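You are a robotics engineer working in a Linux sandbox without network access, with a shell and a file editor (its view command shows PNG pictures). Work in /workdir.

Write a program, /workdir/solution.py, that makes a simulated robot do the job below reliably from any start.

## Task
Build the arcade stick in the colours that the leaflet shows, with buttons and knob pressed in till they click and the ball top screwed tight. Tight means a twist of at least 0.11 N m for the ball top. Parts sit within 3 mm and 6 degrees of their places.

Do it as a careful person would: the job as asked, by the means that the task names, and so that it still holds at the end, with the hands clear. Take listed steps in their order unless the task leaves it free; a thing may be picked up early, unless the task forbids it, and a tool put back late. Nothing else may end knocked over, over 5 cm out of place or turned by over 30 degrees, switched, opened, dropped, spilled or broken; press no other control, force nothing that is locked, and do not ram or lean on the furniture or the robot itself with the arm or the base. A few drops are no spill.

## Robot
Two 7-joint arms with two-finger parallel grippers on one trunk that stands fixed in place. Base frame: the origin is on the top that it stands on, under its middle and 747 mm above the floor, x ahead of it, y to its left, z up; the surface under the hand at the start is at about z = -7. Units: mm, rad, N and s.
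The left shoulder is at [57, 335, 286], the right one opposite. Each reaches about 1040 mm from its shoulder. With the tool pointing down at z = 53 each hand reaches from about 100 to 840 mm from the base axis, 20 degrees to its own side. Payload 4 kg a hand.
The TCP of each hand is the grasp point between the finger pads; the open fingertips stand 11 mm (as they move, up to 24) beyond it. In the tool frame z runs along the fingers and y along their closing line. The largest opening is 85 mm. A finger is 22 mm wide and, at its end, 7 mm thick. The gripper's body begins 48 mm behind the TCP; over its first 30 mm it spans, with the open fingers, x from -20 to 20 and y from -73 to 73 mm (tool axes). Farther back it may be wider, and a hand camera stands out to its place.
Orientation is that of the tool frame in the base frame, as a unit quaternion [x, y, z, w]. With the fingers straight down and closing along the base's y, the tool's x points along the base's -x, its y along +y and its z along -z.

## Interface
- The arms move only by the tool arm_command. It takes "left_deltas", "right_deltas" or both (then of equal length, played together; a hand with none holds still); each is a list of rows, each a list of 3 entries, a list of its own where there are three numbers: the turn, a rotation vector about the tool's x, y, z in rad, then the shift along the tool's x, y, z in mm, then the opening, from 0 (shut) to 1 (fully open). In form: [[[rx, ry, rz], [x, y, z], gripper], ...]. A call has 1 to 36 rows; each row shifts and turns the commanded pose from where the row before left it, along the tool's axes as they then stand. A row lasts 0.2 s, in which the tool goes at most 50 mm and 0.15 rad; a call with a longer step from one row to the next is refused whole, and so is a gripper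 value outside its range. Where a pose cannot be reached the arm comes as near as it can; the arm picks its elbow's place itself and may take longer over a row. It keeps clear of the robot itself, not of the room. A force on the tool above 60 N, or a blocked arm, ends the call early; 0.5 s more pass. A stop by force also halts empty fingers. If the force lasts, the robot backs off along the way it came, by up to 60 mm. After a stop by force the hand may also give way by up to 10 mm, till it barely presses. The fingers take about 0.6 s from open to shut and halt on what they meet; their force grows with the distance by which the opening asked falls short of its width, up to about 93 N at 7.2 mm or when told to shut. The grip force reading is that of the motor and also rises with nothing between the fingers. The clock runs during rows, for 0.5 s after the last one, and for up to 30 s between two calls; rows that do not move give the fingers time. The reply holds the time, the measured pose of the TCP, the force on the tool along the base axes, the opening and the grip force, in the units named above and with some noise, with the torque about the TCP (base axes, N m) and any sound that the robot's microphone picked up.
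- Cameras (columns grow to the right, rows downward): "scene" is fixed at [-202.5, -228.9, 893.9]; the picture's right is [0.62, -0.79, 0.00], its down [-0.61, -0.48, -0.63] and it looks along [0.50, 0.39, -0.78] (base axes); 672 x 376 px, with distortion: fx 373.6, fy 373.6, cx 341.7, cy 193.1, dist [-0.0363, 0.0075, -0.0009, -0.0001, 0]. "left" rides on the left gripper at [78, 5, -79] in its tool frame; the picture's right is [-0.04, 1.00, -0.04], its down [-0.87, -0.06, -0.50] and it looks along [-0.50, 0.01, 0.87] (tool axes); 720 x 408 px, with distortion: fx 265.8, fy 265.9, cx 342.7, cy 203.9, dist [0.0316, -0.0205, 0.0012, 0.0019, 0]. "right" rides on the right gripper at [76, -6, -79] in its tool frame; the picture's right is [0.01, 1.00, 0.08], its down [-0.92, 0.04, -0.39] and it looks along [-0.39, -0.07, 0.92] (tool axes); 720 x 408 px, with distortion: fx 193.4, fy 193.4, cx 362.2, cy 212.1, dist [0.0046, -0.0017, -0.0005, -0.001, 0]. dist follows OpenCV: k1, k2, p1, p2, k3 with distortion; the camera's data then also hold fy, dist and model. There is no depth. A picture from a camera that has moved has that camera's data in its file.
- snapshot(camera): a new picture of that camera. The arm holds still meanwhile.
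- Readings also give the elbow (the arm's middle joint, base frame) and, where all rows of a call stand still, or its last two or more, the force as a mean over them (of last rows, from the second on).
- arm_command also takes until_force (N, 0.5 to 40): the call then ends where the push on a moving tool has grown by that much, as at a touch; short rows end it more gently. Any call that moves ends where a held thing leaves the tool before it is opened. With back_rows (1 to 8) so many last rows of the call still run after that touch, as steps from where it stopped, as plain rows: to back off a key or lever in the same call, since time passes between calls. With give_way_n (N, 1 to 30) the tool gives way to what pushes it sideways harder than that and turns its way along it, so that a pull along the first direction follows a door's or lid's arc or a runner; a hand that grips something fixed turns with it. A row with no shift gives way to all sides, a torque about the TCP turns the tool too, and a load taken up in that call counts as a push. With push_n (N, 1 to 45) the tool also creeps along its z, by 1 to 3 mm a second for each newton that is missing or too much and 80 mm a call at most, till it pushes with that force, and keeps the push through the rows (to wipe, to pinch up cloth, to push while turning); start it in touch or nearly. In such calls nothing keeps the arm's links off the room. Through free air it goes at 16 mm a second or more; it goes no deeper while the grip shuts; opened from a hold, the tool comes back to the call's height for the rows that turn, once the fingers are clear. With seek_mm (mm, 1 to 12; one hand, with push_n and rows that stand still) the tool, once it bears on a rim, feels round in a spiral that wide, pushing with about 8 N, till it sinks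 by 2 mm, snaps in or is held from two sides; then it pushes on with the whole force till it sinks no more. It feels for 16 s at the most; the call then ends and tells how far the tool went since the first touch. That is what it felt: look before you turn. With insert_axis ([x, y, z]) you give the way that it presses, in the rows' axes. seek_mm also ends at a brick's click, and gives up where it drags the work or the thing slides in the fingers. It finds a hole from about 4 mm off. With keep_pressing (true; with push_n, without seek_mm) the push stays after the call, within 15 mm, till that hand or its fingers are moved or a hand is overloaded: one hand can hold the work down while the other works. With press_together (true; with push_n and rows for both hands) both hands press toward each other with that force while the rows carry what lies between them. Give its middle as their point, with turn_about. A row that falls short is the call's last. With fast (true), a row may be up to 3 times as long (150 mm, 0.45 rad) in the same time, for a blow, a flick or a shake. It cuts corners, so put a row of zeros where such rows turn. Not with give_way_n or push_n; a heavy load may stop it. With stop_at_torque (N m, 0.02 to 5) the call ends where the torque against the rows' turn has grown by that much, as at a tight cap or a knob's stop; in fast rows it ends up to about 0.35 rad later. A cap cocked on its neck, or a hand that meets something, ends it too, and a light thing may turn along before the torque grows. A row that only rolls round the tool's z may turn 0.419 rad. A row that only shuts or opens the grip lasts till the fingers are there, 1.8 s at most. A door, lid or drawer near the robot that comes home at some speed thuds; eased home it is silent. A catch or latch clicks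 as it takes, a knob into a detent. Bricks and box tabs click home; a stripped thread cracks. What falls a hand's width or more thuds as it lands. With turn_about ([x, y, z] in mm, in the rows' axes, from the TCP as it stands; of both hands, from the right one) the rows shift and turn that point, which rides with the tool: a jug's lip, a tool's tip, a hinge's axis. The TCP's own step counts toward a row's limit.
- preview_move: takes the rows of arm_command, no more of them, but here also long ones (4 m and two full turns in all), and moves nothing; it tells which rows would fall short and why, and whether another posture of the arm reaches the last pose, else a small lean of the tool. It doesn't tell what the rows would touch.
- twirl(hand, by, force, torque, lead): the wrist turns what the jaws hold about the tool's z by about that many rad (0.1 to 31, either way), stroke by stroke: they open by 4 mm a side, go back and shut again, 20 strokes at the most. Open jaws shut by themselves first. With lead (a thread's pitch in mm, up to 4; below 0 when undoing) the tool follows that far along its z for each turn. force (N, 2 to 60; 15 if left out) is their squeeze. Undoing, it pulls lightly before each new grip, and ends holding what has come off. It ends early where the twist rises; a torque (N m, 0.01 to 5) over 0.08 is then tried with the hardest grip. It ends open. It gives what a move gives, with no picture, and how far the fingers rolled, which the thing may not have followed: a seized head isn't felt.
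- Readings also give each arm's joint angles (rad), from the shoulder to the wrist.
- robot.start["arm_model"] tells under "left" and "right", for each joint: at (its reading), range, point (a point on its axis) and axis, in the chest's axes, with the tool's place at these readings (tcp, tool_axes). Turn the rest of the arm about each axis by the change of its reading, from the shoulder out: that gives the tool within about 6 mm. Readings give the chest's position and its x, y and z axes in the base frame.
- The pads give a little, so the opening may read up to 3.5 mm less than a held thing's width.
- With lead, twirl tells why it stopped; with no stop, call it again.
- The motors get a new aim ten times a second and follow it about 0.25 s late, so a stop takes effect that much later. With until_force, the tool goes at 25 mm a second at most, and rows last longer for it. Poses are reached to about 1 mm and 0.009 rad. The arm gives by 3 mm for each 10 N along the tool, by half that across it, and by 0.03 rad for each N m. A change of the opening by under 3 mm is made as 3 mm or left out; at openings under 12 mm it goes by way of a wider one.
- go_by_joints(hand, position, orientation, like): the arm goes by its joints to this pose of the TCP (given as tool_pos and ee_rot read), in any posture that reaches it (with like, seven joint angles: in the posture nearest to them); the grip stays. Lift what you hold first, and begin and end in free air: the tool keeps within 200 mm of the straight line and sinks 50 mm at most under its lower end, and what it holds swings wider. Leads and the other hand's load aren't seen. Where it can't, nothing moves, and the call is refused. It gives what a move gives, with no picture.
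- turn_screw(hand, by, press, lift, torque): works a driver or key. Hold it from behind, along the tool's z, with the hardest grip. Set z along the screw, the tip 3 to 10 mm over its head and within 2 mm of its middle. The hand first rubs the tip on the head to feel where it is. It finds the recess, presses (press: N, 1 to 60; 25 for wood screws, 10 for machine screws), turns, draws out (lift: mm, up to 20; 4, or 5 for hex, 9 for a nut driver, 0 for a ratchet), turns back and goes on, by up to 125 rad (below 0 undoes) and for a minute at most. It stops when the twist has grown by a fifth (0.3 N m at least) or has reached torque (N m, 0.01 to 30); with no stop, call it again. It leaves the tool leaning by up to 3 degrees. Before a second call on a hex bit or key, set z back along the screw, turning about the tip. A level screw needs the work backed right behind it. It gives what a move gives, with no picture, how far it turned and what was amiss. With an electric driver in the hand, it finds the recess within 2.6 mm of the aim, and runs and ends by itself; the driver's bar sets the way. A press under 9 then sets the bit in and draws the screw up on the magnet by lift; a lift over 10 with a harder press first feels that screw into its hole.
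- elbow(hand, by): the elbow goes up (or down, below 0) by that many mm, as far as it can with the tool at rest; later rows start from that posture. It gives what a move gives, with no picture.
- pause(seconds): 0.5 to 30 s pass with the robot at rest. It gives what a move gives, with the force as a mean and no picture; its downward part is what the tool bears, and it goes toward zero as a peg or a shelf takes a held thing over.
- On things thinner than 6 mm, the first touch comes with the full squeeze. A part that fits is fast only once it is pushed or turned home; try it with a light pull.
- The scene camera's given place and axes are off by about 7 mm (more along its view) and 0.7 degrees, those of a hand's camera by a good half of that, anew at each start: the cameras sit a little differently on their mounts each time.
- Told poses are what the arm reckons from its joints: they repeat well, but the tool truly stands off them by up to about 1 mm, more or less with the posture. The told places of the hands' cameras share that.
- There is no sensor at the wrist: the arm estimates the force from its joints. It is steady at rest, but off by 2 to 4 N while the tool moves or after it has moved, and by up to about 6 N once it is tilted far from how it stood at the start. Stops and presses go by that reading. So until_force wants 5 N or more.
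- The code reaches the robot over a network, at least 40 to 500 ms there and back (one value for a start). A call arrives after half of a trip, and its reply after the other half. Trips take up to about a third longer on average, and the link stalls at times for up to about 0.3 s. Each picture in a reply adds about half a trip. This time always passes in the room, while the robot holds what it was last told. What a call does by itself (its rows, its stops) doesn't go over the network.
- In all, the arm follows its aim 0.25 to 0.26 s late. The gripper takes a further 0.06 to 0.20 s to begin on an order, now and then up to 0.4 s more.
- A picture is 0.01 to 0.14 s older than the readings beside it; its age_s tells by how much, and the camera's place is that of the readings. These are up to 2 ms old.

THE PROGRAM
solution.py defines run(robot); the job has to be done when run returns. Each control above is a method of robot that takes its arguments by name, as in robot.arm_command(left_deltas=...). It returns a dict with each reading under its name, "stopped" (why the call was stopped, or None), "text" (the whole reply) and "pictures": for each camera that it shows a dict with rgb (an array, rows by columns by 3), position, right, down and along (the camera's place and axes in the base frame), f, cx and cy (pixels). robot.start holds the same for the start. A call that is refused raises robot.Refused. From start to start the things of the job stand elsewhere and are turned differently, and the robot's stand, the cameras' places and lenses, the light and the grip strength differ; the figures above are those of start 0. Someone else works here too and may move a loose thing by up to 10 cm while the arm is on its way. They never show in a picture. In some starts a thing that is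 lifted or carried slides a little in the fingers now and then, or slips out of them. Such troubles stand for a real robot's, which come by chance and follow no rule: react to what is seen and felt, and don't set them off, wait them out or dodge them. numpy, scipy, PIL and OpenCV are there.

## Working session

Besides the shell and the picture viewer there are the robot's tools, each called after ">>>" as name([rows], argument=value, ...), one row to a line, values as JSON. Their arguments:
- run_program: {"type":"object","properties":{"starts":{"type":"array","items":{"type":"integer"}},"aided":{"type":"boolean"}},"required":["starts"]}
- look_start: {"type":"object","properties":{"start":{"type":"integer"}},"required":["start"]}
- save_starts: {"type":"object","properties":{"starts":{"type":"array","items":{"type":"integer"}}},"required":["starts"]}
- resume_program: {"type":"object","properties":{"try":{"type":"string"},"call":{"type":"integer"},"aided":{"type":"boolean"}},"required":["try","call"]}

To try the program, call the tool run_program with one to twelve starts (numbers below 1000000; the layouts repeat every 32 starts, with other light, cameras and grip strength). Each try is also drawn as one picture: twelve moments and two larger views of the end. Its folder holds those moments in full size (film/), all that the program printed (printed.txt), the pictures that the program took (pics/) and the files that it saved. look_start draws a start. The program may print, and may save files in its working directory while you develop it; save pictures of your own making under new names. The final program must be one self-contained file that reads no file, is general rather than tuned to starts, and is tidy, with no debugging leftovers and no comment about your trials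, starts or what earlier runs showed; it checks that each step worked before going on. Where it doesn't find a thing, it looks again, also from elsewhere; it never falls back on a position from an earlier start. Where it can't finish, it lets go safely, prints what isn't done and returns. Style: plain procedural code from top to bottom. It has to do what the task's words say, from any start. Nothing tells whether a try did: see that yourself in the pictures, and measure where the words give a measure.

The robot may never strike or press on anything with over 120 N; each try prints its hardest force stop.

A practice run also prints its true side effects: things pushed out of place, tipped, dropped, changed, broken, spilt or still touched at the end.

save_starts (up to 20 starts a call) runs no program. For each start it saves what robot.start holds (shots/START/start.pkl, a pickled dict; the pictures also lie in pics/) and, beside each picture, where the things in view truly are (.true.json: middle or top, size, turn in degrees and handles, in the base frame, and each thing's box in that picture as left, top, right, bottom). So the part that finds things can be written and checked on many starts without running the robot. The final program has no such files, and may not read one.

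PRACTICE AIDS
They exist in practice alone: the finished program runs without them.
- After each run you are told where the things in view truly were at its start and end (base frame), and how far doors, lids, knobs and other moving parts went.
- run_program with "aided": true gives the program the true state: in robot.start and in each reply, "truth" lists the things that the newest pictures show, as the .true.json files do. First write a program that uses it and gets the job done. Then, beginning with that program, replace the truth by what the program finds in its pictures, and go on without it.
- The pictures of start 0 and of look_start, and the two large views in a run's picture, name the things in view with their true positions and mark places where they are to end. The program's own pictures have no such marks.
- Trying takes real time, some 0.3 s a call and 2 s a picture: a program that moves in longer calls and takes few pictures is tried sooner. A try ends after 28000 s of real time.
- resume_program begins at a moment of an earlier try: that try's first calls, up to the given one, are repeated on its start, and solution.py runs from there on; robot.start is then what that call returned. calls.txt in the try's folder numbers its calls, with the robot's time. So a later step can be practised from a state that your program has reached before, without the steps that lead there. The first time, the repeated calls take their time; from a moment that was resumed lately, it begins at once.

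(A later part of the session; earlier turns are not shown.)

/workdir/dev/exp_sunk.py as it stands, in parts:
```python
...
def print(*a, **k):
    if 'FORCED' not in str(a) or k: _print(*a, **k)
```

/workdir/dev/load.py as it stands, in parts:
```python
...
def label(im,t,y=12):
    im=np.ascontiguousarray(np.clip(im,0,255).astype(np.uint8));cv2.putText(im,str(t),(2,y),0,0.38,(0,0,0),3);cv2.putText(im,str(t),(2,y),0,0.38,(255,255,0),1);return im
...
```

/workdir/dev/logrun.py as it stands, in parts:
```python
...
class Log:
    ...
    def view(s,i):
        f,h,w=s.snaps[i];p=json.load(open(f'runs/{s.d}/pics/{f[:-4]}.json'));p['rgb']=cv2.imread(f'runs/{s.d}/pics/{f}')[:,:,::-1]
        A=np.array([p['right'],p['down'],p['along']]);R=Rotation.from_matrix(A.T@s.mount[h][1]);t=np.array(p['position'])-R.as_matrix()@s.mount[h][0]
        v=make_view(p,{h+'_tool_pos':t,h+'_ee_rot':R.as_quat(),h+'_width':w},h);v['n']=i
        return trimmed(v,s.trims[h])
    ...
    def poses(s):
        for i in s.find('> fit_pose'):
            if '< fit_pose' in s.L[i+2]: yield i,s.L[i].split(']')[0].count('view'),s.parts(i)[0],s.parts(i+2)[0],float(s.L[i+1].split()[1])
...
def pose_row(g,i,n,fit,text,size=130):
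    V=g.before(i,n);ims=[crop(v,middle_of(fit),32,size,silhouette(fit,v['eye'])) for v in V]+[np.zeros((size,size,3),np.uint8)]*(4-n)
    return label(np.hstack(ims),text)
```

>>> run_program(starts=[335,339,354,355,356,362,364,367,369,372,374,377])

```text
start 335: the program ran to its end; ended at 1445 s after 576 calls; force stops 0; side effects: none; picture: runs/031_start335/film.png
truly, at the start (base frame, mm): arcade stick case middle [343.0, 366.0, 37.0], turned 87.0 degrees; shaft sleeve middle [163.0, 407.0, 6.0], turned 142.0 degrees; dust washer middle [286.0, 50.0, 13.0], turned 113.0 degrees; large red button middle [221.0, 753.0, 6.0], turned -8.0 degrees; large blue button middle [483.0, 656.0, 6.0], turned -114.0 degrees; large green button middle [338.0, 691.0, 6.0], turned -97.0 degrees; large yellow button middle [83.0, 648.0, 6.0], turned 35.0 degrees; large yellow button middle [143.0, 570.0, 6.0], turned 155.0 degrees; large green button middle [529.0, 530.0, 6.0], turned 95.0 degrees; large blue button middle [352.0, 9.0, 6.0], turned 36.0 degrees; large red button middle [207.0, 191.0, 6.0], turned 170.0 degrees; small orange button middle [416.0, 78.0, 4.0], turned -44.0 degrees; small black button middle [142.0, 22.0, 4.0], turned -74.0 degrees; small black button middle [507.0, 755.0, 4.0], turned 76.0 degrees; small black button middle [401.0, 600.0, 4.0], turned -145.0 degrees; small black button middle [111.0, 403.0, 4.0], turned -59.0 degrees
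truly, at the end (base frame, mm): arcade stick case middle [343.0, 366.0, 37.0], turned 87.0 degrees; shaft sleeve middle [357.0, 274.0, 56.0], turned 99.0 degrees; dust washer middle [357.0, 274.0, 43.0], turned 131.0 degrees; large red button middle [377.0, 471.0, 36.0], turned 175.0 degrees; large blue button middle [370.0, 435.0, 36.0], turned 80.0 degrees; large green button middle [331.0, 437.0, 36.0], turned 101.0 degrees; large yellow button middle [339.0, 473.0, 36.0], turned -149.0 degrees; large yellow button middle [380.0, 360.0, 36.0], turned 19.0 degrees; large green button middle [368.0, 398.0, 36.0], turned 22.0 degrees; large blue button middle [329.0, 400.0, 36.0], turned 79.0 degrees; large red button middle [341.0, 362.0, 36.0], turned 175.0 degrees; small orange button middle [272.0, 308.0, 37.0], turned -26.0 degrees; small black button middle [274.0, 343.0, 37.0], turned -27.0 degrees; small black button middle [278.0, 412.0, 37.0], turned -72.0 degrees; small black button middle [276.0, 377.0, 37.0], turned -114.0 degrees; small black button middle [279.0, 447.0, 37.0], turned -29.0 degrees
The stick is built.

start 339: the program ran to its end; ended at 1269 s after 465 calls; force stops 0; side effects: none; picture: runs/031_start339/film.png
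truly, at the start (base frame, mm): arcade stick case middle [244.0, 96.0, 34.0], turned -85.0 degrees; shaft sleeve middle [103.0, -221.0, 5.0], turned -102.0 degrees; dust washer middle [338.0, -147.0, 11.0], turned 105.0 degrees; large red button middle [204.0, 361.0, 4.0], turned 148.0 degrees; large blue button middle [72.0, 183.0, 4.0], turned -69.0 degrees; large green button middle [250.0, 468.0, 4.0], turned 167.0 degrees; large yellow button middle [344.0, 290.0, 4.0], turned 88.0 degrees; large yellow button middle [292.0, 569.0, 4.0], turned 42.0 degrees; large green button middle [3.0, 188.0, 4.0], turned 79.0 degrees; large blue button middle [468.0, 463.0, 4.0], turned 107.0 degrees; small orange button middle [444.0, -261.0, 3.0], turned -113.0 degrees; small black button middle [263.0, -191.0, 3.0], turned 138.0 degrees; small black button middle [176.0, -91.0, 3.0], turned 132.0 degrees; small black button middle [168.0, -215.0, 3.0], turned -110.0 degrees; small black button middle [342.0, -292.0, 3.0], turned 64.0 degrees; small orange button middle [456.0, -130.0, 3.0], turned -81.0 degrees
truly, at the end (base frame, mm): arcade stick case middle [242.0, 98.0, 34.0], turned -84.0 degrees; shaft sleeve middle [215.0, 183.0, 52.0], turned 143.0 degrees; dust washer middle [215.0, 182.0, 39.0], turned -6.0 degrees; large red button middle [243.0, 102.0, 33.0], turned 124.0 degrees; large blue button middle [260.0, 69.0, 33.0], turned 171.0 degrees; large green button middle [223.0, 65.0, 33.0], turned 69.0 degrees; large yellow button middle [261.0, -1.0, 33.0], turned 111.0 degrees; large yellow button middle [206.0, 98.0, 33.0], turned -11.0 degrees; large green button middle [263.0, 34.0, 33.0], turned -60.0 degrees; large blue button middle [227.0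, 30.0, 33.0], turned -51.0 degrees; large red button middle [225.0, -5.0, 33.0], turned 99.0 degrees; small orange button middle [316.0, -1.0, 34.0], turned 32.0 degrees; small black button middle [306.0, 97.0, 34.0], turned 116.0 degrees; small black button middle [303.0, 130.0, 34.0], turned 144.0 degrees; small black button middle [313.0, 32.0, 34.0], turned -26.0 degrees; small black button middle [310.0, 64.0, 34.0], turned 40.0 degrees
black small button for hole 4: the fingers did not close on the part
The stick is built.

start 354: the program ran to its end; ended at 1185 s after 458 calls; force stops 0; side effects: none; picture: runs/031_start354/film.png
truly, at the start (base frame, mm): arcade stick case middle [218.0, -21.0, 44.0], turned -175.0 degrees; shaft sleeve middle [201.0, -237.0, 14.0], turned -64.0 degrees; dust washer middle [357.0, -349.0, 20.0], turned 101.0 degrees; large red button middle [201.0, -325.0, 13.0], turned 37.0 degrees; large yellow button middle [432.0, 265.0, 13.0], turned -93.0 degrees; large green button middle [430.0, 59.0, 13.0], turned -6.0 degrees; large blue button middle [420.0, -23.0, 13.0], turned -30.0 degrees; large blue button middle [362.0, -184.0, 13.0], turned -44.0 degrees; large green button middle [447.0, -130.0, 13.0], turned -11.0 degrees; large yellow button middle [228.0, 286.0, 13.0], turned 36.0 degrees; large red button middle [194.0, 127.0, 13.0], turned -63.0 degrees; small orange button middle [202.0, -377.0, 12.0], turned 146.0 degrees; small black button middle [283.0, -368.0, 12.0], turned 1.0 degrees; small black button middle [340.0, 150.0, 12.0], turned -30.0 degrees; small black button middle [534.0, 200.0, 12.0], turned -77.0 degrees; small black button middle [316.0, 307.0, 12.0],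 turned -85.0 degrees
truly, at the end (base frame, mm): arcade stick case middle [237.0, 4.0, 44.0], turned -180.0 degrees; shaft sleeve middle [327.0, 22.0, 62.0], turned 160.0 degrees; dust washer middle [327.0, 22.0, 49.0], turned 17.0 degrees; large red button middle [241.0, 2.0, 42.0], turned -93.0 degrees; large yellow button middle [205.0, -12.0, 42.0], turned 153.0 degrees; large green button middle [169.0, -12.0, 42.0], turned 32.0 degrees; large blue button middle [132.0, -6.0, 42.0], turned -8.0 degrees; large blue button middle [241.0, 40.0, 42.0], turned -125.0 degrees; large green button middle [205.0, 26.0, 42.0], turned 53.0 degrees; large yellow button middle [168.0, 26.0, 42.0], turned 6.0 degrees; large red button middle [132.0, 32.0, 42.0], turned -173.0 degrees; small orange button middle [127.0, -63.0, 44.0], turned -86.0 degrees; small black button middle [229.0, -63.0, 44.0], turned -114.0 degrees; small black button middle [264.0, -63.0, 44.0], turned -130.0 degrees; small black button middle [161.0, -63.0, 44.0], turned 156.0 degrees; small black button middle [195.0, -63.0, 44.0], turned -65.0 degrees
The stick is built.

start 355: the program ran to its end; ended at 1141 s after 471 calls; force stops 0; side effects: none; picture: runs/031_start355/film.png
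truly, at the start (base frame, mm): arcade stick case middle [349.0, -34.0, 38.0], turned -100.0 degrees; shaft sleeve middle [299.0, -342.0, 8.0], turned 67.0 degrees; dust washer middle [384.0, -286.0, 14.0], turned -105.0 degrees; large yellow button middle [482.0, 424.0, 7.0], turned -58.0 degrees; large blue button middle [207.0, 62.0, 7.0], turned -126.0 degrees; large green button middle [278.0, 196.0, 7.0], turned 102.0 degrees; large red button middle [428.0, 220.0, 7.0], turned 111.0 degrees; large red button middle [466.0, 300.0, 7.0], turned 137.0 degrees; large green button middle [361.0, -412.0, 7.0], turned 91.0 degrees; large blue button middle [177.0, 313.0, 7.0], turned 99.0 degrees; large yellow button middle [304.0, -202.0, 7.0], turned -143.0 degrees; small orange button middle [77.0, 161.0, 6.0], turned -44.0 degrees; small black button middle [178.0, -83.0, 6.0], turned -82.0 degrees; small black button middle [496.0, 144.0, 6.0], turned 63.0 degrees; small black button middle [180.0, -201.0, 6.0], turned 110.0 degrees; small orange button middle [279.0, 252.0, 6.0], turned -35.0 degrees
truly, at the end (base frame, mm): arcade stick case middle [345.0, -33.0, 38.0], turned -98.0 degrees; shaft sleeve middle [341.0, 59.0, 57.0], turned 41.0 degrees; dust washer middle [340.0, 59.0, 44.0], turned -108.0 degrees; large yellow button middle [302.0, -133.0, 37.0], turned -17.0 degrees; large blue button middle [356.0, -67.0, 37.0], turned 158.0 degrees; large green button middle [351.0, -103.0, 37.0], turned 131.0 degrees; large red button middle [340.0, -138.0, 37.0], turned 136.0 degrees; large red button middle [310.0, -24.0, 37.0], turned 74.0 degrees; large green button middle [318.0, -62.0, 37.0], turned 134.0 degrees; large blue button middle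 [313.0, -98.0, 37.0], turned 84.0 degrees; large yellow button middle [348.0, -29.0, 37.0], turned 98.0 degrees; small orange button middle [396.0, -152.0, 38.0], turned 93.0 degrees; small black button middle [410.0, -50.0, 38.0], turned 162.0 degrees; small black button middle [415.0, -16.0, 38.0], turned -60.0 degrees; small black button middle [400.0, -118.0, 38.0], turned 162.0 degrees; small black button middle [405.0, -84.0, 38.0], turned 67.0 degrees
black small button for hole 5: the fingers did not close on the part
The stick is built.

start 356: the program ran to its end; ended at 1271 s after 630 calls; force stops 0; side effects: none; picture: runs/031_start356/film.png
truly, at the start (base frame, mm): arcade stick case middle [327.0, -87.0, 46.0], turned -88.0 degrees; shaft sleeve middle [479.0, -149.0, 14.0], turned -71.0 degrees; dust washer middle [385.0, -343.0, 20.0], turned 98.0 degrees; large red button middle [111.0, 169.0, 13.0], turned -168.0 degrees; large yellow button middle [213.0, 155.0, 13.0], turned 34.0 degrees; large green button middle [245.0, 306.0, 13.0], turned 40.0 degrees; large blue button middle [175.0, 28.0, 13.0], turned 11.0 degrees; large blue button middle [305.0, 119.0, 13.0], turned 13.0 degrees; large green button middle [220.0, -309.0, 13.0], turned -68.0 degrees; large yellow button middle [387.0, 127.0, 13.0], turned -126.0 degrees; large red button middle [432.0, 150.0, 13.0], turned -147.0 degrees; small orange button middle [113.0, -48.0, 11.0], turned 55.0 degrees; small black button middle [527.0, -474.0, 11.0], turned -162.0 degrees; small black button middle [202.0, 104.0, 11.0], turned -119.0 degrees; small black button middle [144.0, -379.0, 11.0], turned 128.0 degrees; small black button middle [181.0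, -232.0, 11.0], turned -167.0 degrees
truly, at the end (base frame, mm): arcade stick case middle [325.0, -85.0, 46.0], turned -88.0 degrees; shaft sleeve middle [303.0, 10.0, 65.0], turned -38.0 degrees; dust washer middle [303.0, 9.0, 51.0], turned 82.0 degrees; large red button middle [300.0, -197.0, 44.0], turned -82.0 degrees; large yellow button middle [304.0, -158.0, 44.0], turned -56.0 degrees; large green button middle [303.0, -120.0, 44.0], turned 53.0 degrees; large blue button middle [340.0, -195.0, 44.0], turned 111.0 degrees; large blue button middle [287.0, -82.0, 44.0], turned -161.0 degrees; large green button middle [345.0, -156.0, 44.0], turned 36.0 degrees; large yellow button middle [343.0, -118.0, 44.0], turned -142.0 degrees; large red button middle [327.0, -81.0, 44.0], turned -97.0 degrees; small orange button middle [393.0, -18.0, 46.0], turned -24.0 degrees; small black button middle [397.0, -126.0, 46.0], turned 2.0 degrees; small black button middle [396.0, -90.0, 46.0], turned -151.0 degrees; small black button middle [399.0, -163.0, 46.0], turned -112.0 degrees; small black button middle [394.0, -54.0, 46.0], turned 71.0 degrees
blue large button for hole 11: the left arm stopped on its way: stopped (left hand): the held thing left the tool; the commanded pose is now the measured one
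black sleeve: the left arm stopped on its way: stopped (left hand): the held thing left the tool; the commanded pose is now the measured one
The stick is built.

start 362: the program ran to its end; ended at 1158 s after 466 calls; force stops 0; side effects: none; picture: runs/031_start362/film.png
truly, at the start (base frame, mm): arcade stick case middle [278.0, -94.0, 37.0], turned 19.0 degrees; shaft sleeve middle [255.0, -259.0, 6.0], turned -124.0 degrees; dust washer middle [412.0, -312.0, 13.0], turned 97.0 degrees; large yellow button middle [204.0, 109.0, 6.0], turned -17.0 degrees; large blue button middle [296.0, 380.0, 6.0], turned 10.0 degrees; large green button middle [341.0, 275.0, 6.0], turned -142.0 degrees; large red button middle [333.0, 86.0, 6.0], turned -168.0 degrees; large red button middle [424.0, 288.0, 6.0], turned -138.0 degrees; large green button middle [360.0, 150.0, 6.0], turned -138.0 degrees; large blue button middle [118.0, 198.0, 6.0], turned -9.0 degrees; large yellow button middle [255.0, 274.0, 6.0], turned 126.0 degrees; small orange button middle [77.0, -180.0, 4.0], turned 131.0 degrees; small black button middle [496.0, -249.0, 4.0], turned -21.0 degrees; small black button middle [216.0, -328.0, 4.0], turned -142.0 degrees; small black button middle [488.0, -127.0, 4.0], turned -135.0 degrees; small black button middle [491.0, -195.0, 4.0], turned -4.0 degrees
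truly, at the end (base frame, mm): arcade stick case middle [278.0, -91.0, 37.0], turned 19.0 degrees; shaft sleeve middle [198.0, -138.0, 56.0], turned -23.0 degrees; dust washer middle [197.0, -139.0, 43.0], turned -177.0 degrees; large yellow button middle [274.0, -91.0, 36.0], turned -100.0 degrees; large blue button middle [351.0, -90.0, 36.0], turned 82.0 degrees; large green button middle [317.0, -102.0, 36.0], turned 167.0 degrees; large red button middle [375.0, -47.0, 36.0], turned -101.0 degrees; large red button middle [287.0, -127.0, 36.0], turned -95.0 degrees; large green button middle [339.0, -53.0, 36.0], turned -7.0 degrees; large blue button middle [304.0, -65.0, 36.0], turned 97.0 degrees; large yellow button middle [388.0, -83.0, 36.0], turned 166.0 degrees; small orange button middle [198.0, -48.0, 37.0], turned 68.0 degrees; small black button middle [329.0, -2.0, 37.0], turned -175.0 degrees; small black button middle [231.0, -36.0, 37.0], turned -102.0 degrees; small black button middle [264.0, -25.0, 37.0], turned 41.0 degrees; small black button middle [296.0, -13.0, 37.0], turned 21.0 degrees
yellow large button for hole 7: the right arm stopped on its way: stopped (right hand): the held thing left the tool; the commanded pose is now the measured one
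The stick is built.

start 364: the program ran to its end; ended at 1219 s after 565 calls; force stops 0; side effects: none; picture: runs/031_start364/film.png
truly, at the start (base frame, mm): arcade stick case middle [300.0, 12.0, 37.0], turned -92.0 degrees; shaft sleeve middle [431.0, 172.0, 7.0], turned 153.0 degrees; dust washer middle [361.0, -292.0, 13.0], turned 84.0 degrees; large red button middle [131.0, 9.0, 6.0], turned -55.0 degrees; large yellow button middle [402.0, 224.0, 6.0], turned -180.0 degrees; large green button middle [421.0, 298.0, 6.0], turned 30.0 degrees; large blue button middle [163.0, 156.0, 6.0], turned 178.0 degrees; large blue button middle [398.0, 450.0, 6.0], turned -24.0 degrees; large green button middle [267.0, 273.0, 6.0], turned 124.0 degrees; large yellow button middle [323.0, 430.0, 6.0], turned 123.0 degrees; large red button middle [36.0, 232.0, 6.0], turned -36.0 degrees; small orange button middle [443.0, -61.0, 5.0], turned 111.0 degrees; small black button middle [550.0, -301.0, 5.0], turned 146.0 degrees; small black button middle [243.0, -171.0, 5.0], turned -149.0 degrees; small black button middle [118.0, -173.0, 5.0], turned -72.0 degrees; small black button middle [162.0, -71.0, 5.0], turned 89.0 degrees
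truly, at the end (base frame, mm): arcade stick case middle [299.0, 13.0, 37.0], turned -92.0 degrees; shaft sleeve middle [285.0, 103.0, 55.0], turned -146.0 degrees; dust washer middle [285.0, 103.0, 42.0], turned 72.0 degrees; large red button middle [301.0, 16.0, 35.0], turned -100.0 degrees; large yellow button middle [313.0, -20.0, 35.0], turned 78.0 degrees; large green button middle [276.0, -18.0, 35.0], turned -100.0 degrees; large blue button middle [305.0, -92.0, 35.0], turned -179.0 degrees; large blue button middle [263.0, 18.0, 35.0], turned -49.0 degrees; large green button middle [312.0, -56.0, 35.0], turned 129.0 degrees; large yellow button middle [274.0, -54.0, 35.0], turned 80.0 degrees; large red button middle [267.0, -90.0, 35.0], turned -107.0 degrees; small black button middle [366.0, 36.0, 37.0], turned -146.0 degrees; small black button middle [364.0, -32.0, 37.0], turned 155.0 degrees; small black button middle [365.0, 2.0, 37.0], turned 151.0 degrees; small orange button middle [368.0, 70.0, 37.0], turned 27.0 degrees; volume knob middle [370.0, 121.0, 52.0], turned 104.0 degrees
orange small button for hole 6: the fingers did not close on the part
The stick is built.

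start 367: the program ran to its end; ended at 1097 s after 448 calls; force stops 0; side effects: none; picture: runs/031_start367/film.png
truly, at the start (base frame, mm): arcade stick case middle [343.0, 366.0, 37.0], turned 87.0 degrees; shaft sleeve middle [163.0, 407.0, 6.0], turned 142.0 degrees; dust washer middle [286.0, 50.0, 13.0], turned 113.0 degrees; large red button middle [221.0, 753.0, 6.0], turned -8.0 degrees; large blue button middle [483.0, 657.0, 6.0], turned -114.0 degrees; large green button middle [338.0, 691.0, 6.0], turned -97.0 degrees; large yellow button middle [83.0, 648.0, 6.0], turned 35.0 degrees; large yellow button middle [143.0, 570.0, 6.0], turned 155.0 degrees; large green button middle [529.0, 530.0, 6.0], turned 95.0 degrees; large blue button middle [352.0, 9.0, 6.0], turned 36.0 degrees; large red button middle [206.0, 191.0, 6.0], turned 170.0 degrees; small orange button middle [416.0, 78.0, 4.0], turned -44.0 degrees; small black button middle [142.0, 22.0, 4.0], turned -74.0 degrees; small black button middle [507.0, 755.0, 4.0], turned 76.0 degrees; small black button middle [400.0, 600.0, 4.0], turned -145.0 degrees; small black button middle [110.0, 403.0, 4.0], turned -59.0 degrees
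truly, at the end (base frame, mm): arcade stick case middle [361.0, 425.0, 37.0], turned 89.0 degrees; shaft sleeve middle [377.0, 333.0, 56.0], turned 92.0 degrees; dust washer middle [376.0, 334.0, 43.0], turned 133.0 degrees; large red button middle [359.0, 421.0, 36.0], turned 27.0 degrees; large blue button middle [346.0, 458.0, 36.0], turned -81.0 degrees; large green button middle [346.0, 495.0, 36.0], turned 81.0 degrees; large yellow button middle [353.0, 532.0, 36.0], turned -141.0 degrees; large yellow button middle [398.0, 420.0, 36.0], turned -130.0 degrees; large green button middle [384.0, 457.0, 36.0], turned 6.0 degrees; large blue button middle [385.0, 494.0, 36.0], turned -10.0 degrees; large red button middle [392.0, 531.0, 36.0], turned -110.0 degrees; small orange button middle [292.0, 365.0, 37.0], turned -40.0 degrees; small black button middle [292.0, 400.0, 37.0], turned -144.0 degrees; small black button middle [293.0, 434.0, 37.0], turned 109.0 degrees; small black button middle [294.0, 469.0, 37.0], turned -160.0 degrees; small black button middle [295.0, 504.0, 37.0], turned -11.0 degrees
The stick is built.

start 369: the program ran to its end; ended at 1257 s after 514 calls; force stops 0; side effects: none; picture: runs/031_start369/film.png
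truly, at the start (base frame, mm): arcade stick case middle [280.0, 255.0, 37.0], turned -83.0 degrees; shaft sleeve middle [353.0, -110.0, 8.0], turned -113.0 degrees; dust washer middle [285.0, -11.0, 14.0], turned 95.0 degrees; large red button middle [407.0, 590.0, 8.0], turned 17.0 degrees; large yellow button middle [76.0, 36.0, 8.0], turned 105.0 degrees; large green button middle [510.0, -132.0, 8.0], turned 165.0 degrees; large blue button middle [96.0, 694.0, 8.0], turned -57.0 degrees; large blue button middle [353.0, 95.0, 8.0], turned -116.0 degrees; large green button middle [48.0, 489.0, 8.0], turned 66.0 degrees; large yellow button middle [380.0, 486.0, 8.0], turned -59.0 degrees; large red button middle [254.0, 511.0, 8.0], turned -97.0 degrees; small orange button middle [157.0, 115.0, 6.0], turned -29.0 degrees; small black button middle [211.0, 598.0, 6.0], turned -122.0 degrees; small black button middle [291.0, 430.0, 6.0], turned -7.0 degrees; small black button middle [250.0, 421.0, 6.0], turned -98.0 degrees; small black button middle [133.0, 219.0, 6.0], turned 22.0 degrees
truly, at the end (base frame, mm): arcade stick case middle [278.0, 251.0, 37.0], turned -86.0 degrees; shaft sleeve middle [254.0, 335.0, 54.0], turned -174.0 degrees; dust washer middle [254.0, 336.0, 42.0], turned -19.0 degrees; large red button middle [258.0, 150.0, 36.0], turned 55.0 degrees; large yellow button middle [261.0, 185.0, 36.0], turned 7.0 degrees; large green button middle [297.0, 188.0, 36.0], turned -171.0 degrees; large blue button middle [243.0, 252.0, 36.0], turned -158.0 degrees; large blue button middle [294.0, 153.0, 36.0], turned -110.0 degrees; large green button middle [259.0, 219.0, 36.0], turned -122.0 degrees; large yellow button middle [295.0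, 222.0, 36.0], turned 112.0 degrees; large red button middle [279.0, 255.0, 36.0], turned -151.0 degrees; small orange button middle [348.0, 152.0, 37.0], turned 21.0 degrees; small black button middle [339.0, 281.0, 37.0], turned 96.0 degrees; small black button middle [346.0, 184.0, 37.0], turned -169.0 degrees; small black button middle [343.0, 216.0, 37.0], turned -95.0 degrees; small black button middle [341.0, 249.0, 37.0], turned -23.0 degrees
black small button for hole 4: the fingers did not close on the part
The stick is built.

start 372: the program ran to its end; ended at 1344 s after 566 calls; force stops 0; side effects: none; picture: runs/031_start372/film.png
truly, at the start (base frame, mm): arcade stick case middle [274.0, -92.0, 42.0], turned -90.0 degrees; shaft sleeve middle [413.0, -104.0, 13.0], turned 40.0 degrees; dust washer middle [288.0, -331.0, 19.0], turned 92.0 degrees; large red button middle [148.0, 120.0, 12.0], turned -2.0 degrees; large yellow button middle [507.0, 233.0, 12.0], turned 141.0 degrees; large green button middle [214.0, 252.0, 12.0], turned 80.0 degrees; large blue button middle [318.0, 107.0, 12.0], turned -149.0 degrees; large blue button middle [338.0, 201.0, 12.0], turned -132.0 degrees; large green button middle [452.0, -5.0, 12.0], turned 18.0 degrees; large yellow button middle [233.0, 160.0, 12.0], turned -148.0 degrees; large red button middle [267.0, 323.0, 12.0], turned -154.0 degrees; small orange button middle [431.0, -158.0, 11.0], turned 96.0 degrees; small black button middle [433.0, -235.0, 11.0], turned 147.0 degrees; small black button middle [396.0, -456.0, 11.0], turned 11.0 degrees; small black button middle [99.0, -408.0, 11.0], turned 111.0 degrees; small black button middle [178.0, -481.0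, 11.0], turned -33.0 degrees
truly, at the end (base frame, mm): arcade stick case middle [274.0, -93.0, 42.0], turned -90.0 degrees; shaft sleeve middle [257.0, -6.0, 60.0], turned -33.0 degrees; dust washer middle [257.0, -6.0, 47.0], turned 91.0 degrees; large red button middle [276.0, -89.0, 41.0], turned -98.0 degrees; large yellow button middle [252.0, -159.0, 41.0], turned 19.0 degrees; large green button middle [288.0, -159.0, 41.0], turned 150.0 degrees; large blue button middle [283.0, -194.0, 41.0], turned -137.0 degrees; large blue button middle [239.0, -89.0, 41.0], turned -117.0 degrees; large green button middle [252.0, -124.0, 41.0], turned -11.0 degrees; large yellow button middle [289.0, -124.0, 41.0], turned 124.0 degrees; large red button middle [246.0, -193.0, 41.0], turned 101.0 degrees; small orange button middle [338.0, -34.0, 42.0], turned 39.0 degrees; small black button middle [338.0, -67.0, 42.0], turned 119.0 degrees; small black button middle [338.0, -100.0, 42.0], turned -64.0 degrees; small black button middle [338.0, -167.0, 42.0], turned -130.0 degrees; small black button middle [338.0, -133.0, 42.0], turned 89.0 degrees
grey knob: the left arm stopped on its way: stopped (left hand): the held thing left the tool; the commanded pose is now the measured one
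The stick is built.

start 374: the program ran to its end; ended at 1367 s after 555 calls; force stops 0; side effects: none; picture: runs/031_start374/film.png
truly, at the start (base frame, mm): arcade stick case middle [374.0, -71.0, 38.0], turned -92.0 degrees; shaft sleeve middle [279.0, -368.0, 9.0], turned 156.0 degrees; dust washer middle [371.0, -405.0, 15.0], turned -90.0 degrees; large red button middle [167.0, -10.0, 8.0], turned 171.0 degrees; large yellow button middle [300.0, -324.0, 8.0], turned -167.0 degrees; large green button middle [245.0, 55.0, 8.0], turned 137.0 degrees; large blue button middle [344.0, 304.0, 8.0], turned 109.0 degrees; large blue button middle [371.0, 121.0, 8.0], turned -150.0 degrees; large green button middle [200.0, -345.0, 8.0], turned 25.0 degrees; large yellow button middle [417.0, 209.0, 8.0], turned -63.0 degrees; large red button middle [549.0, 266.0, 8.0], turned -129.0 degrees; small orange button middle [271.0, 328.0, 7.0], turned 99.0 degrees; small black button middle [80.0, 216.0, 7.0], turned 162.0 degrees; small black button middle [174.0, -279.0, 7.0], turned 146.0 degrees; small black button middle [392.0, -238.0, 7.0], turned 22.0 degrees; small black button middle [304.0, 218.0, 7.0], turned -72.0 degrees
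truly, at the end (base frame, mm): arcade stick case middle [374.0, -71.0, 38.0], turned -92.0 degrees; shaft sleeve middle [360.0, 17.0, 56.0], turned 150.0 degrees; dust washer middle [361.0, 17.0, 43.0], turned 152.0 degrees; large red button middle [376.0, -67.0, 36.0], turned -159.0 degrees; large yellow button middle [350.0, -136.0, 36.0], turned -120.0 degrees; large green button middle [386.0, -137.0, 36.0], turned -100.0 degrees; large blue button middle [339.0, -66.0, 36.0], turned 96.0 degrees; large blue button middle [379.0, -171.0, 36.0], turned -58.0 degrees; large green button middle [351.0, -101.0, 36.0], turned -167.0 degrees; large yellow button middle [387.0, -102.0, 36.0], turned -106.0 degrees; large red button middle [343.0, -170.0, 36.0], turned 157.0 degrees; small orange button middle [433.0, -179.0, 38.0], turned 118.0 degrees; small black button middle [435.0, -146.0, 38.0], turned -33.0 degrees; small black button middle [436.0, -114.0, 38.0], turned -137.0 degrees; small black button middle [438.0, -48.0, 38.0], turned 9.0 degrees; small black button middle [437.0, -81.0, 38.0], turned -144.0 degrees
black washer: the right arm stopped on its way: stopped (right hand): the held thing left the tool; the commanded pose is now the measured one
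The stick is built.

start 377: the program ran to its end; ended at 3445 s after 1104 calls; force stops 0; side effects: none; picture: runs/031_start377/film.png
truly, at the start (base frame, mm): arcade stick case middle [397.0, 302.0, 40.0], turned 178.0 degrees; shaft sleeve middle [290.0, -60.0, 17.0], turned -79.0 degrees; dust washer middle [334.0, -6.0, 16.0], turned 41.0 degrees; large red button middle [407.0, 592.0, 9.0], turned -125.0 degrees; large yellow button middle [617.0, 489.0, 9.0], turned 89.0 degrees; large green button middle [564.0, 612.0, 9.0], turned -142.0 degrees; large blue button middle [522.0, 507.0, 9.0], turned -78.0 degrees; large blue button middle [868.0, 374.0, 9.0], turned -133.0 degrees; large green button middle [749.0, 360.0, 9.0], turned -98.0 degrees; large yellow button middle [704.0, 513.0, 9.0], turned 104.0 degrees; large red button middle [650.0, 238.0, 9.0], turned 23.0 degrees; small orange button middle [308.0, 75.0, 8.0], turned 12.0 degrees; small black button middle [549.0, 126.0, 8.0], turned -56.0 degrees; small black button middle [61.0, 165.0, 8.0], turned -156.0 degrees; small black button middle [446.0, 16.0, 8.0], turned 112.0 degrees; small black button middle [192.0, -60.0, 8.0], turned 102.0 degrees
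truly, at the end (base frame, mm): arcade stick case middle [391.0, 306.0, 40.0], turned 178.0 degrees; shaft sleeve middle [290.0, -60.0, 17.0], turned -79.0 degrees; dust washer middle [334.0, -6.0, 16.0], turned 41.0 degrees; large red button middle [395.0, 304.0, 38.0], turned 47.0 degrees; large yellow button middle [358.0, 292.0, 38.0], turned 121.0 degrees; large green button middle [322.0, 293.0, 38.0], turned 176.0 degrees; large blue button middle [287.0, 300.0, 38.0], turned -102.0 degrees; large blue button middle [396.0, 342.0, 38.0], turned 156.0 degrees; large green button middle [360.0, 330.0, 38.0], turned -111.0 degrees; large yellow button middle [86.0, 271.0, 11.0], turned 134.0 degrees; large red button middle [650.0, 238.0, 9.0], turned 23.0 degrees; small orange button middle [449.0, 238.0, 40.0], turned 102.0 degrees; small black button middle [381.0, 240.0, 40.0], turned -142.0 degrees; small black button middle [313.0, 243.0, 40.0], turned -5.0 degrees; small black button middle [347.0, 242.0, 40.0], turned 24.0 degrees; small black button middle [415.0, 239.0, 40.0], turned -18.0 degrees
orange small button for hole 1: the fingers did not close on the part
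yellow large button for hole 13: the left arm stopped on its way: stopped (left hand): the held thing left the tool; the commanded pose is now the measured one
yellow large button for hole 13: the part did not click
yellow large button for hole 13: the right arm stopped on its way: stopped (right hand): the held thing left the tool; the commanded pose is now the measured one
yellow large button for hole 13: no arm can get there
yellow large button for hole 13: no arm can get there
yellow large button for hole 13: the fingers did not close on the part
yellow large button for hole 13: the fingers did not close on the part
yellow large button for hole 13: the fingers did not close on the part
CRASH n.from_matrix(axes).as_quat().tolist())
  File "solution.py", line 1870, in call
    if _time.time() - _T0 > globals().get('LIMIT', 3000): raise TimeoutError('dev time limit')
                                                          ^^^^^^^^^^^^^^^^^^^^^^^^^^^^^^^^^^^^
TimeoutError: dev time limit
```

```bash
cd /workdir && ls runs | grep -E "^03" | tr '\n' ' '; echo; awk '/> do_step \{place=12/{p=1} p{print NR": "$0}' runs/031_start377/log.txt | grep -E "< search|> pick|> press_home|> put_in|< insert|!! (pick|bring|press|put_in|back_off|set_down)|set_down|left the tool|< fit_pose|JUDGED" | cut -c1-210 | head -60; tail -1 runs/031_start377/log.txt
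```

```text
031_start335 031_start339 031_start354 031_start355 031_start356 031_start362 031_start364 031_start367 031_start369 031_start372 031_start374 031_start377 
682:     > pick {hand=left cost=2.43 pitch=0.00 heading=6.50 part=<yellow large [705.27 514.01 -5.13] 0.88> width=32.22 shallow=0.00 sighted=True}
688:     > put_in left {place=12 colour=yellow shape=large} 0.00
689:       #472 go_by l  [611.9, 423.2, 150.2] F [1.6, -0.5, 1.1] w 25.2 T 0.22 t 1143.0 thud stopped (left hand): the held thing left the tool
690:       !! put_in Setback('the left arm stopped on its way: stopped (left hand): the held thing left the tool; the commanded pose is now the measured one')
691:     !! bring Setback('the left arm stopped on its way: stopped (left hand): the held thing left the tool; the commanded pose is now the measured one')
726:       JUDGED 0.90
727:       < fit_pose <yellow large [637.3 340.09 20.81] 0.93 tilt 180 az -180>
729:   < search <yellow large [637.3 340.09 20.81] 0.90 tilt 180 az -180>
733:     > pick {hand=left cost=0.11 pitch=-0.42 heading=7.29 part=<yellow large [637.3 340.09 20.81] 0.90 tilt 180 az -180> width=32.22 shallow=0.00 sighted=True}
742:     > set_down left
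779:       JUDGED 0.74
780:       < fit_pose <yellow large [537.3 567.31  7.88] 0.82 tilt 84 az 140>
782:   < search <yellow large [537.3 567.31  7.88] 0.74 tilt 84 az 140>
786:     > pick {hand=left cost=0.13 pitch=-0.42 heading=2.44 part=<yellow large [537.3 567.31  7.88] 0.74 tilt 84 az 140> width=32.22 shallow=0.00 sighted=True}
795:     > set_down left
830:       JUDGED 0.88
831:       < fit_pose <yellow large [379.77 558.95 -5.13] 0.92>
833:   < search <yellow large [379.77 558.95 -5.13] 0.88>
836:     > pick {hand=left cost=2.52 pitch=0.00 heading=8.08 part=<yellow large [379.77 558.95 -5.13] 0.88> width=32.22 shallow=0.00 sighted=True}
842:     > put_in left {place=12 colour=yellow shape=large} 0.00
851:       < insert True
855:   > press_home {place=12 colour=yellow shape=large}
875:     !! press_home Setback('the part did not click')
912:       JUDGED 0.90
913:       < fit_pose <yellow large [141.23 269.56 22.05] 0.93 tilt 180 az -180>
915:   < search <yellow large [141.23 269.56 22.05] 0.90 tilt 180 az -180>
920:     > pick {hand=right cost=0.16 pitch=-0.42 heading=5.72 part=<yellow large [141.23 269.56 22.05] 0.90 tilt 180 az -180> width=32.22 shallow=0.00 sighted=True}
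929:     > set_down right
930:       #607 go_by r  [149.4, 247.4, 147.2] F [0.2, -0.5, -1.0] w 22.0 T -0.01 t 1613.4 thud stopped (right hand): the held thing left the tool
931:       !! set_down Setback('the right arm stopped on its way: stopped (right hand): the held thing left the tool; the commanded pose is now the measured one')
932:     !! back_off Setback('the right arm stopped on its way: stopped (right hand): the held thing left the tool; the commanded pose is now the measured one')
971:       JUDGED 0.85
972:       < fit_pose <yellow large [ 94.96 281.79  8.38] 0.88 tilt 84 az -130>
974:   < search <yellow large [ 94.96 281.79  8.38] 0.85 tilt 84 az -130>
976:     !! bring Setback('no arm can get there')
1018:       JUDGED 0.33
1019:       < fit_pose <yellow large [ 90.22 -67.56 -2.46] 0.52 tilt 56 az 39>
1023:       JUDGED 0.44
1024:       < fit_pose <yellow large [106.23 -59.68  3.27] 0.65 tilt 135 az -130>
1116:       JUDGED 0.17
1117:       < fit_pose <yellow large [103.29 -58.8  0.48] 0.29 tilt 32 az 150>
1170:   < search <yellow large [106.23 -59.68  3.27] 0.31 tilt 135 az -130>
1172:     !! bring Setback('no arm can get there')
1211:       JUDGED 0.23
1212:       < fit_pose <yellow large [104.48 -58.6  -0.08] 0.39 tilt 32 az 160>
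1216:       JUDGED 0.43
1217:       < fit_pose <yellow large [104.71 -57.1  4.67] 0.64 tilt 135 az -110>
1240:       JUDGED 0.01
1241:       < fit_pose <yellow large [321.74 446.67 24.69] 0.07 tilt 150 az 90>
1334:       JUDGED 0.37
1335:       < fit_pose <yellow large [ 94.05 -70.97 -9.65] 0.61 tilt 44 az 59>
1339:       JUDGED 0.42
1340:       < fit_pose <yellow large [105.55 -58.95  3.14] 0.67 tilt 135 az -130>
1405:       JUDGED 0.01
1406:       < fit_pose <yellow large [ 34.23 -124.32  4.98] 0.25 tilt 45 az 29>
1410:   < search <yellow large [104.71 -57.1  4.67] 0.31 tilt 135 az -110>
1414:     > pick {hand=left cost=3.26 pitch=-0.42 heading=-1.92 part=<yellow large [104.71 -57.1  4.67] 0.31 tilt 135 az -110> width=32.22 shallow=3.50 sighted=True}
1418:       #854 arm_c l  [97.9, -73.3, 23.9] F [0.7, -2.8, 1.4] w 21.6 T 0.1 t 2543.2  stopped in row 1 (left hand): the held thing left the tool
1419:       !! pick Setback('the fingers did not close on the part')
1420:     !! bring Setback('the fingers did not close on the part')
real 3000.6343200206757 cpu 773.932651185 MB 551
```

```bash
cd /workdir && sed -n '836,880p;920,931p' runs/031_start377/log.txt | grep -v follow_case | cut -c1-190; cat > dev/t.py <<'E'
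exec(open('dev/load.py').read()); exec(open('dev/logrun.py').read())
g=Log('031_start377');rows=[]
for i,n,a,fit,t in list(g.poses())[:7]: rows.append(pose_row(g,i,n,fit,str(i),90))
rows.append(rows[0]*0)
top=np.vstack([np.hstack(rows[i:i+4]) for i in (0,4)])
I=[j for j in g.snaps if 836<j<880]+[j for j in g.snaps if j<970][-2:]
ims=[label(cv2.resize(g.view(j)['rgb'],(480,272),interpolation=cv2.INTER_AREA),j) for j in I][:6];print(I)
while len(ims)%3: ims.append(ims[0]*0)
cv2.imwrite('dev/a.png',np.vstack([top]+[np.hstack(ims[i:i+3]) for i in range(0,len(ims),3)])[:,:,::-1])
E
python3 dev/t.py
```

```text
    > pick {hand=left cost=2.52 pitch=0.00 heading=8.08 part=<yellow large [379.77 558.95 -5.13] 0.88> width=32.22 shallow=0.00 sighted=True}
      #551 snap left
      #552 arm_c l  [380.5, 559.3, 64.2] F [1.6, -1.2, 0.6] w 44.4 T -0.03 t 1442.8  
      #553 arm_c l {until_force=8} [380.3, 559.3, 33.9] F [-1.1, 0.5, 2.1] w 44.4 T 0.02 t 1444.9  
      #554 arm_c l  [380.3, 559.3, 33.9] F [-1.1, 0.5, 2.3] w 32.1 T 0.01 t 1446.4  
      #555 arm_c l  [380.8, 559.2, 133.9] F [0.7, -0.8, 0.4] w 32.1 T 0.02 t 1448.1  
    > put_in left {place=12 colour=yellow shape=large} 0.00
      #556 go_by l  [331.4, 327.0, 134.7] F [0.7, -0.7, 1.3] w 32.1 T 0.04 t 1452.6  
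      #557 snap left
      > insert left {place=12 colour=yellow shape=large}
        #558 arm_c l {until_force=8} [329.9, 327.8, 87.8] F [-0.9, -2.0, 0.6] w 32.1 T -0.06 t 1456.1  
        #559 arm_c l {until_force=7} [331.1, 327.9, 81.3] F [0.2, -1.3, 0.3] w 32.1 T -0.07 t 1459.0  stopped in row 10 (left hand): TOUCH
        #560 arm_c l {push_n=7 seek_mm=3 insert_axis=[-0.00, -0.00, 1.00]} [330.9, 328.5, 67.5] F [-0.2, 0.5, 3.4] w 32.1 T 0.19 t 1463.1  stopped in row 1 (left hand): it sank and bears aga
      < insert True
      #561 arm_c l  [330.9, 328.8, 67.7] F [1.1, 1.4, 2.0] w 40.5 T -0.07 t 1464.4  
      #562 arm_c l  [330.6, 328.6, 123.0] F [-0.4, -1.0, -0.1] w 40.5 T -0.06 t 1465.9  
  < bring True
  > press_home {place=12 colour=yellow shape=large}
    #563 go_by l  [330.9, 327.3, 123.4] F [-1.2, -0.9, -0.4] w 40.5 T -0.06 t 1467.4  
    #564 snap left
    > park left
      #565 go_by l  [291.0, 560.8, 227.2] F [-0.9, -0.6, 1.6] w 40.5 T -0.08 t 1471.5  
      #566 go_by l  [59.6, 662.7, 356.9] F [1.3, -1.1, 1.0] w 40.5 T 0.03 t 1474.4  
    #567 go_by r  [-12.9, -435.4, 393.3] F [-0.3, -1.2, -0.5] w 85.3 T 0.06 t 1477.8  
    #568 go_by r  [123.8, -442.1, 392.7] F [0.2, -1.4, -1.0] w 85.3 T -0.09 t 1481.9  
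    #569 go_by r  [188.9, -321.2, 393.4] F [-0.7, 0.0, 0.7] w 85.3 T -0.03 t 1485.8  
    #570 go_by r  [108.2, -209.8, 392.9] F [0.4, -0.1, -0.7] w 85.3 T -0.08 t 1489.8  
    #571 go_by r  [325.0, 338.8, 124.7] F [-0.2, 1.0, 0.1] w 85.3 T -0.01 t 1494.7  
    #572 snap right
    #573 arm_c r  [326.9, 337.2, 92.5] F [0.4, 0.9, 0.0] w 0.0 T 0.23 t 1497.3  
    #574 arm_c r {until_force=30} [326.2, 337.2, 67.2] F [-3.5, -8.0, 14.7] w 0.0 T 0.13 t 1502.0  
    #575 arm_c r  [326.2, 336.2, 96.5] F [0.2, 0.3, 0.1] w 0.0 T 0.0 t 1503.3  
    #576 arm_c r  [326.8, 336.5, 136.0] F [-0.1, 0.6, -1.0] w 85.3 T -0.07 t 1504.7  
    !! press_home Setback('the part did not click')
  > back_off 
    #577 arm_c r  [326.7, 336.7, 136.3] F [-0.5, 0.7, -0.5] w 85.3 T -0.03 t 1505.8  
    #578 arm_c r  [326.6, 336.9, 164.5] F [-0.3, 0.5, -1.6] w 85.3 T -0.13 t 1507.1  
    #579 arm_c r  [326.7, 336.9, 164.2] F [-0.3, 0.8, -1.2] w 85.3 T -0.13 t 1508.2  
  > search {place=12 colour=yellow shape=large}
    > pick {hand=right cost=0.16 pitch=-0.42 heading=5.72 part=<yellow large [141.23 269.56 22.05] 0.90 tilt 180 az -180> width=32.22 shallow=0.00 sighted=True}
      #601 snap right
      #602 arm_c r  [145.8, 267.2, 63.5] F [-0.5, -0.9, 0.4] w 44.8 T -0.11 t 1600.8  
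      #603 arm_c r {until_force=8} [145.5, 267.0, 33.6] F [-2.0, -0.8, 0.3] w 44.8 T -0.08 t 1602.9  
      #604 arm_c r  [145.6, 267.2, 34.3] F [-1.9, -0.6, 0.6] w 28.4 T -0.07 t 1605.0  
      #605 arm_c r  [145.9, 267.0, 134.8] F [-0.4, 0.5, -1.4] w 28.4 T -0.16 t 1607.0  
  < bring False
  > back_off 
    #606 arm_c r  [146.0, 267.2, 165.6] F [-1.1, -0.9, -1.2] w 28.4 T -0.26 t 1608.3  
    > set_down right
      #607 go_by r  [149.4, 247.4, 147.2] F [0.2, -0.5, -1.0] w 22.0 T -0.01 t 1613.4 thud stopped (right hand): the held thing left the tool
      !! set_down Setback('the right arm stopped on its way: stopped (right hand): the held thing left the tool; the commanded pose is now the measured one')
[843, 856, 867, 963, 966]
```

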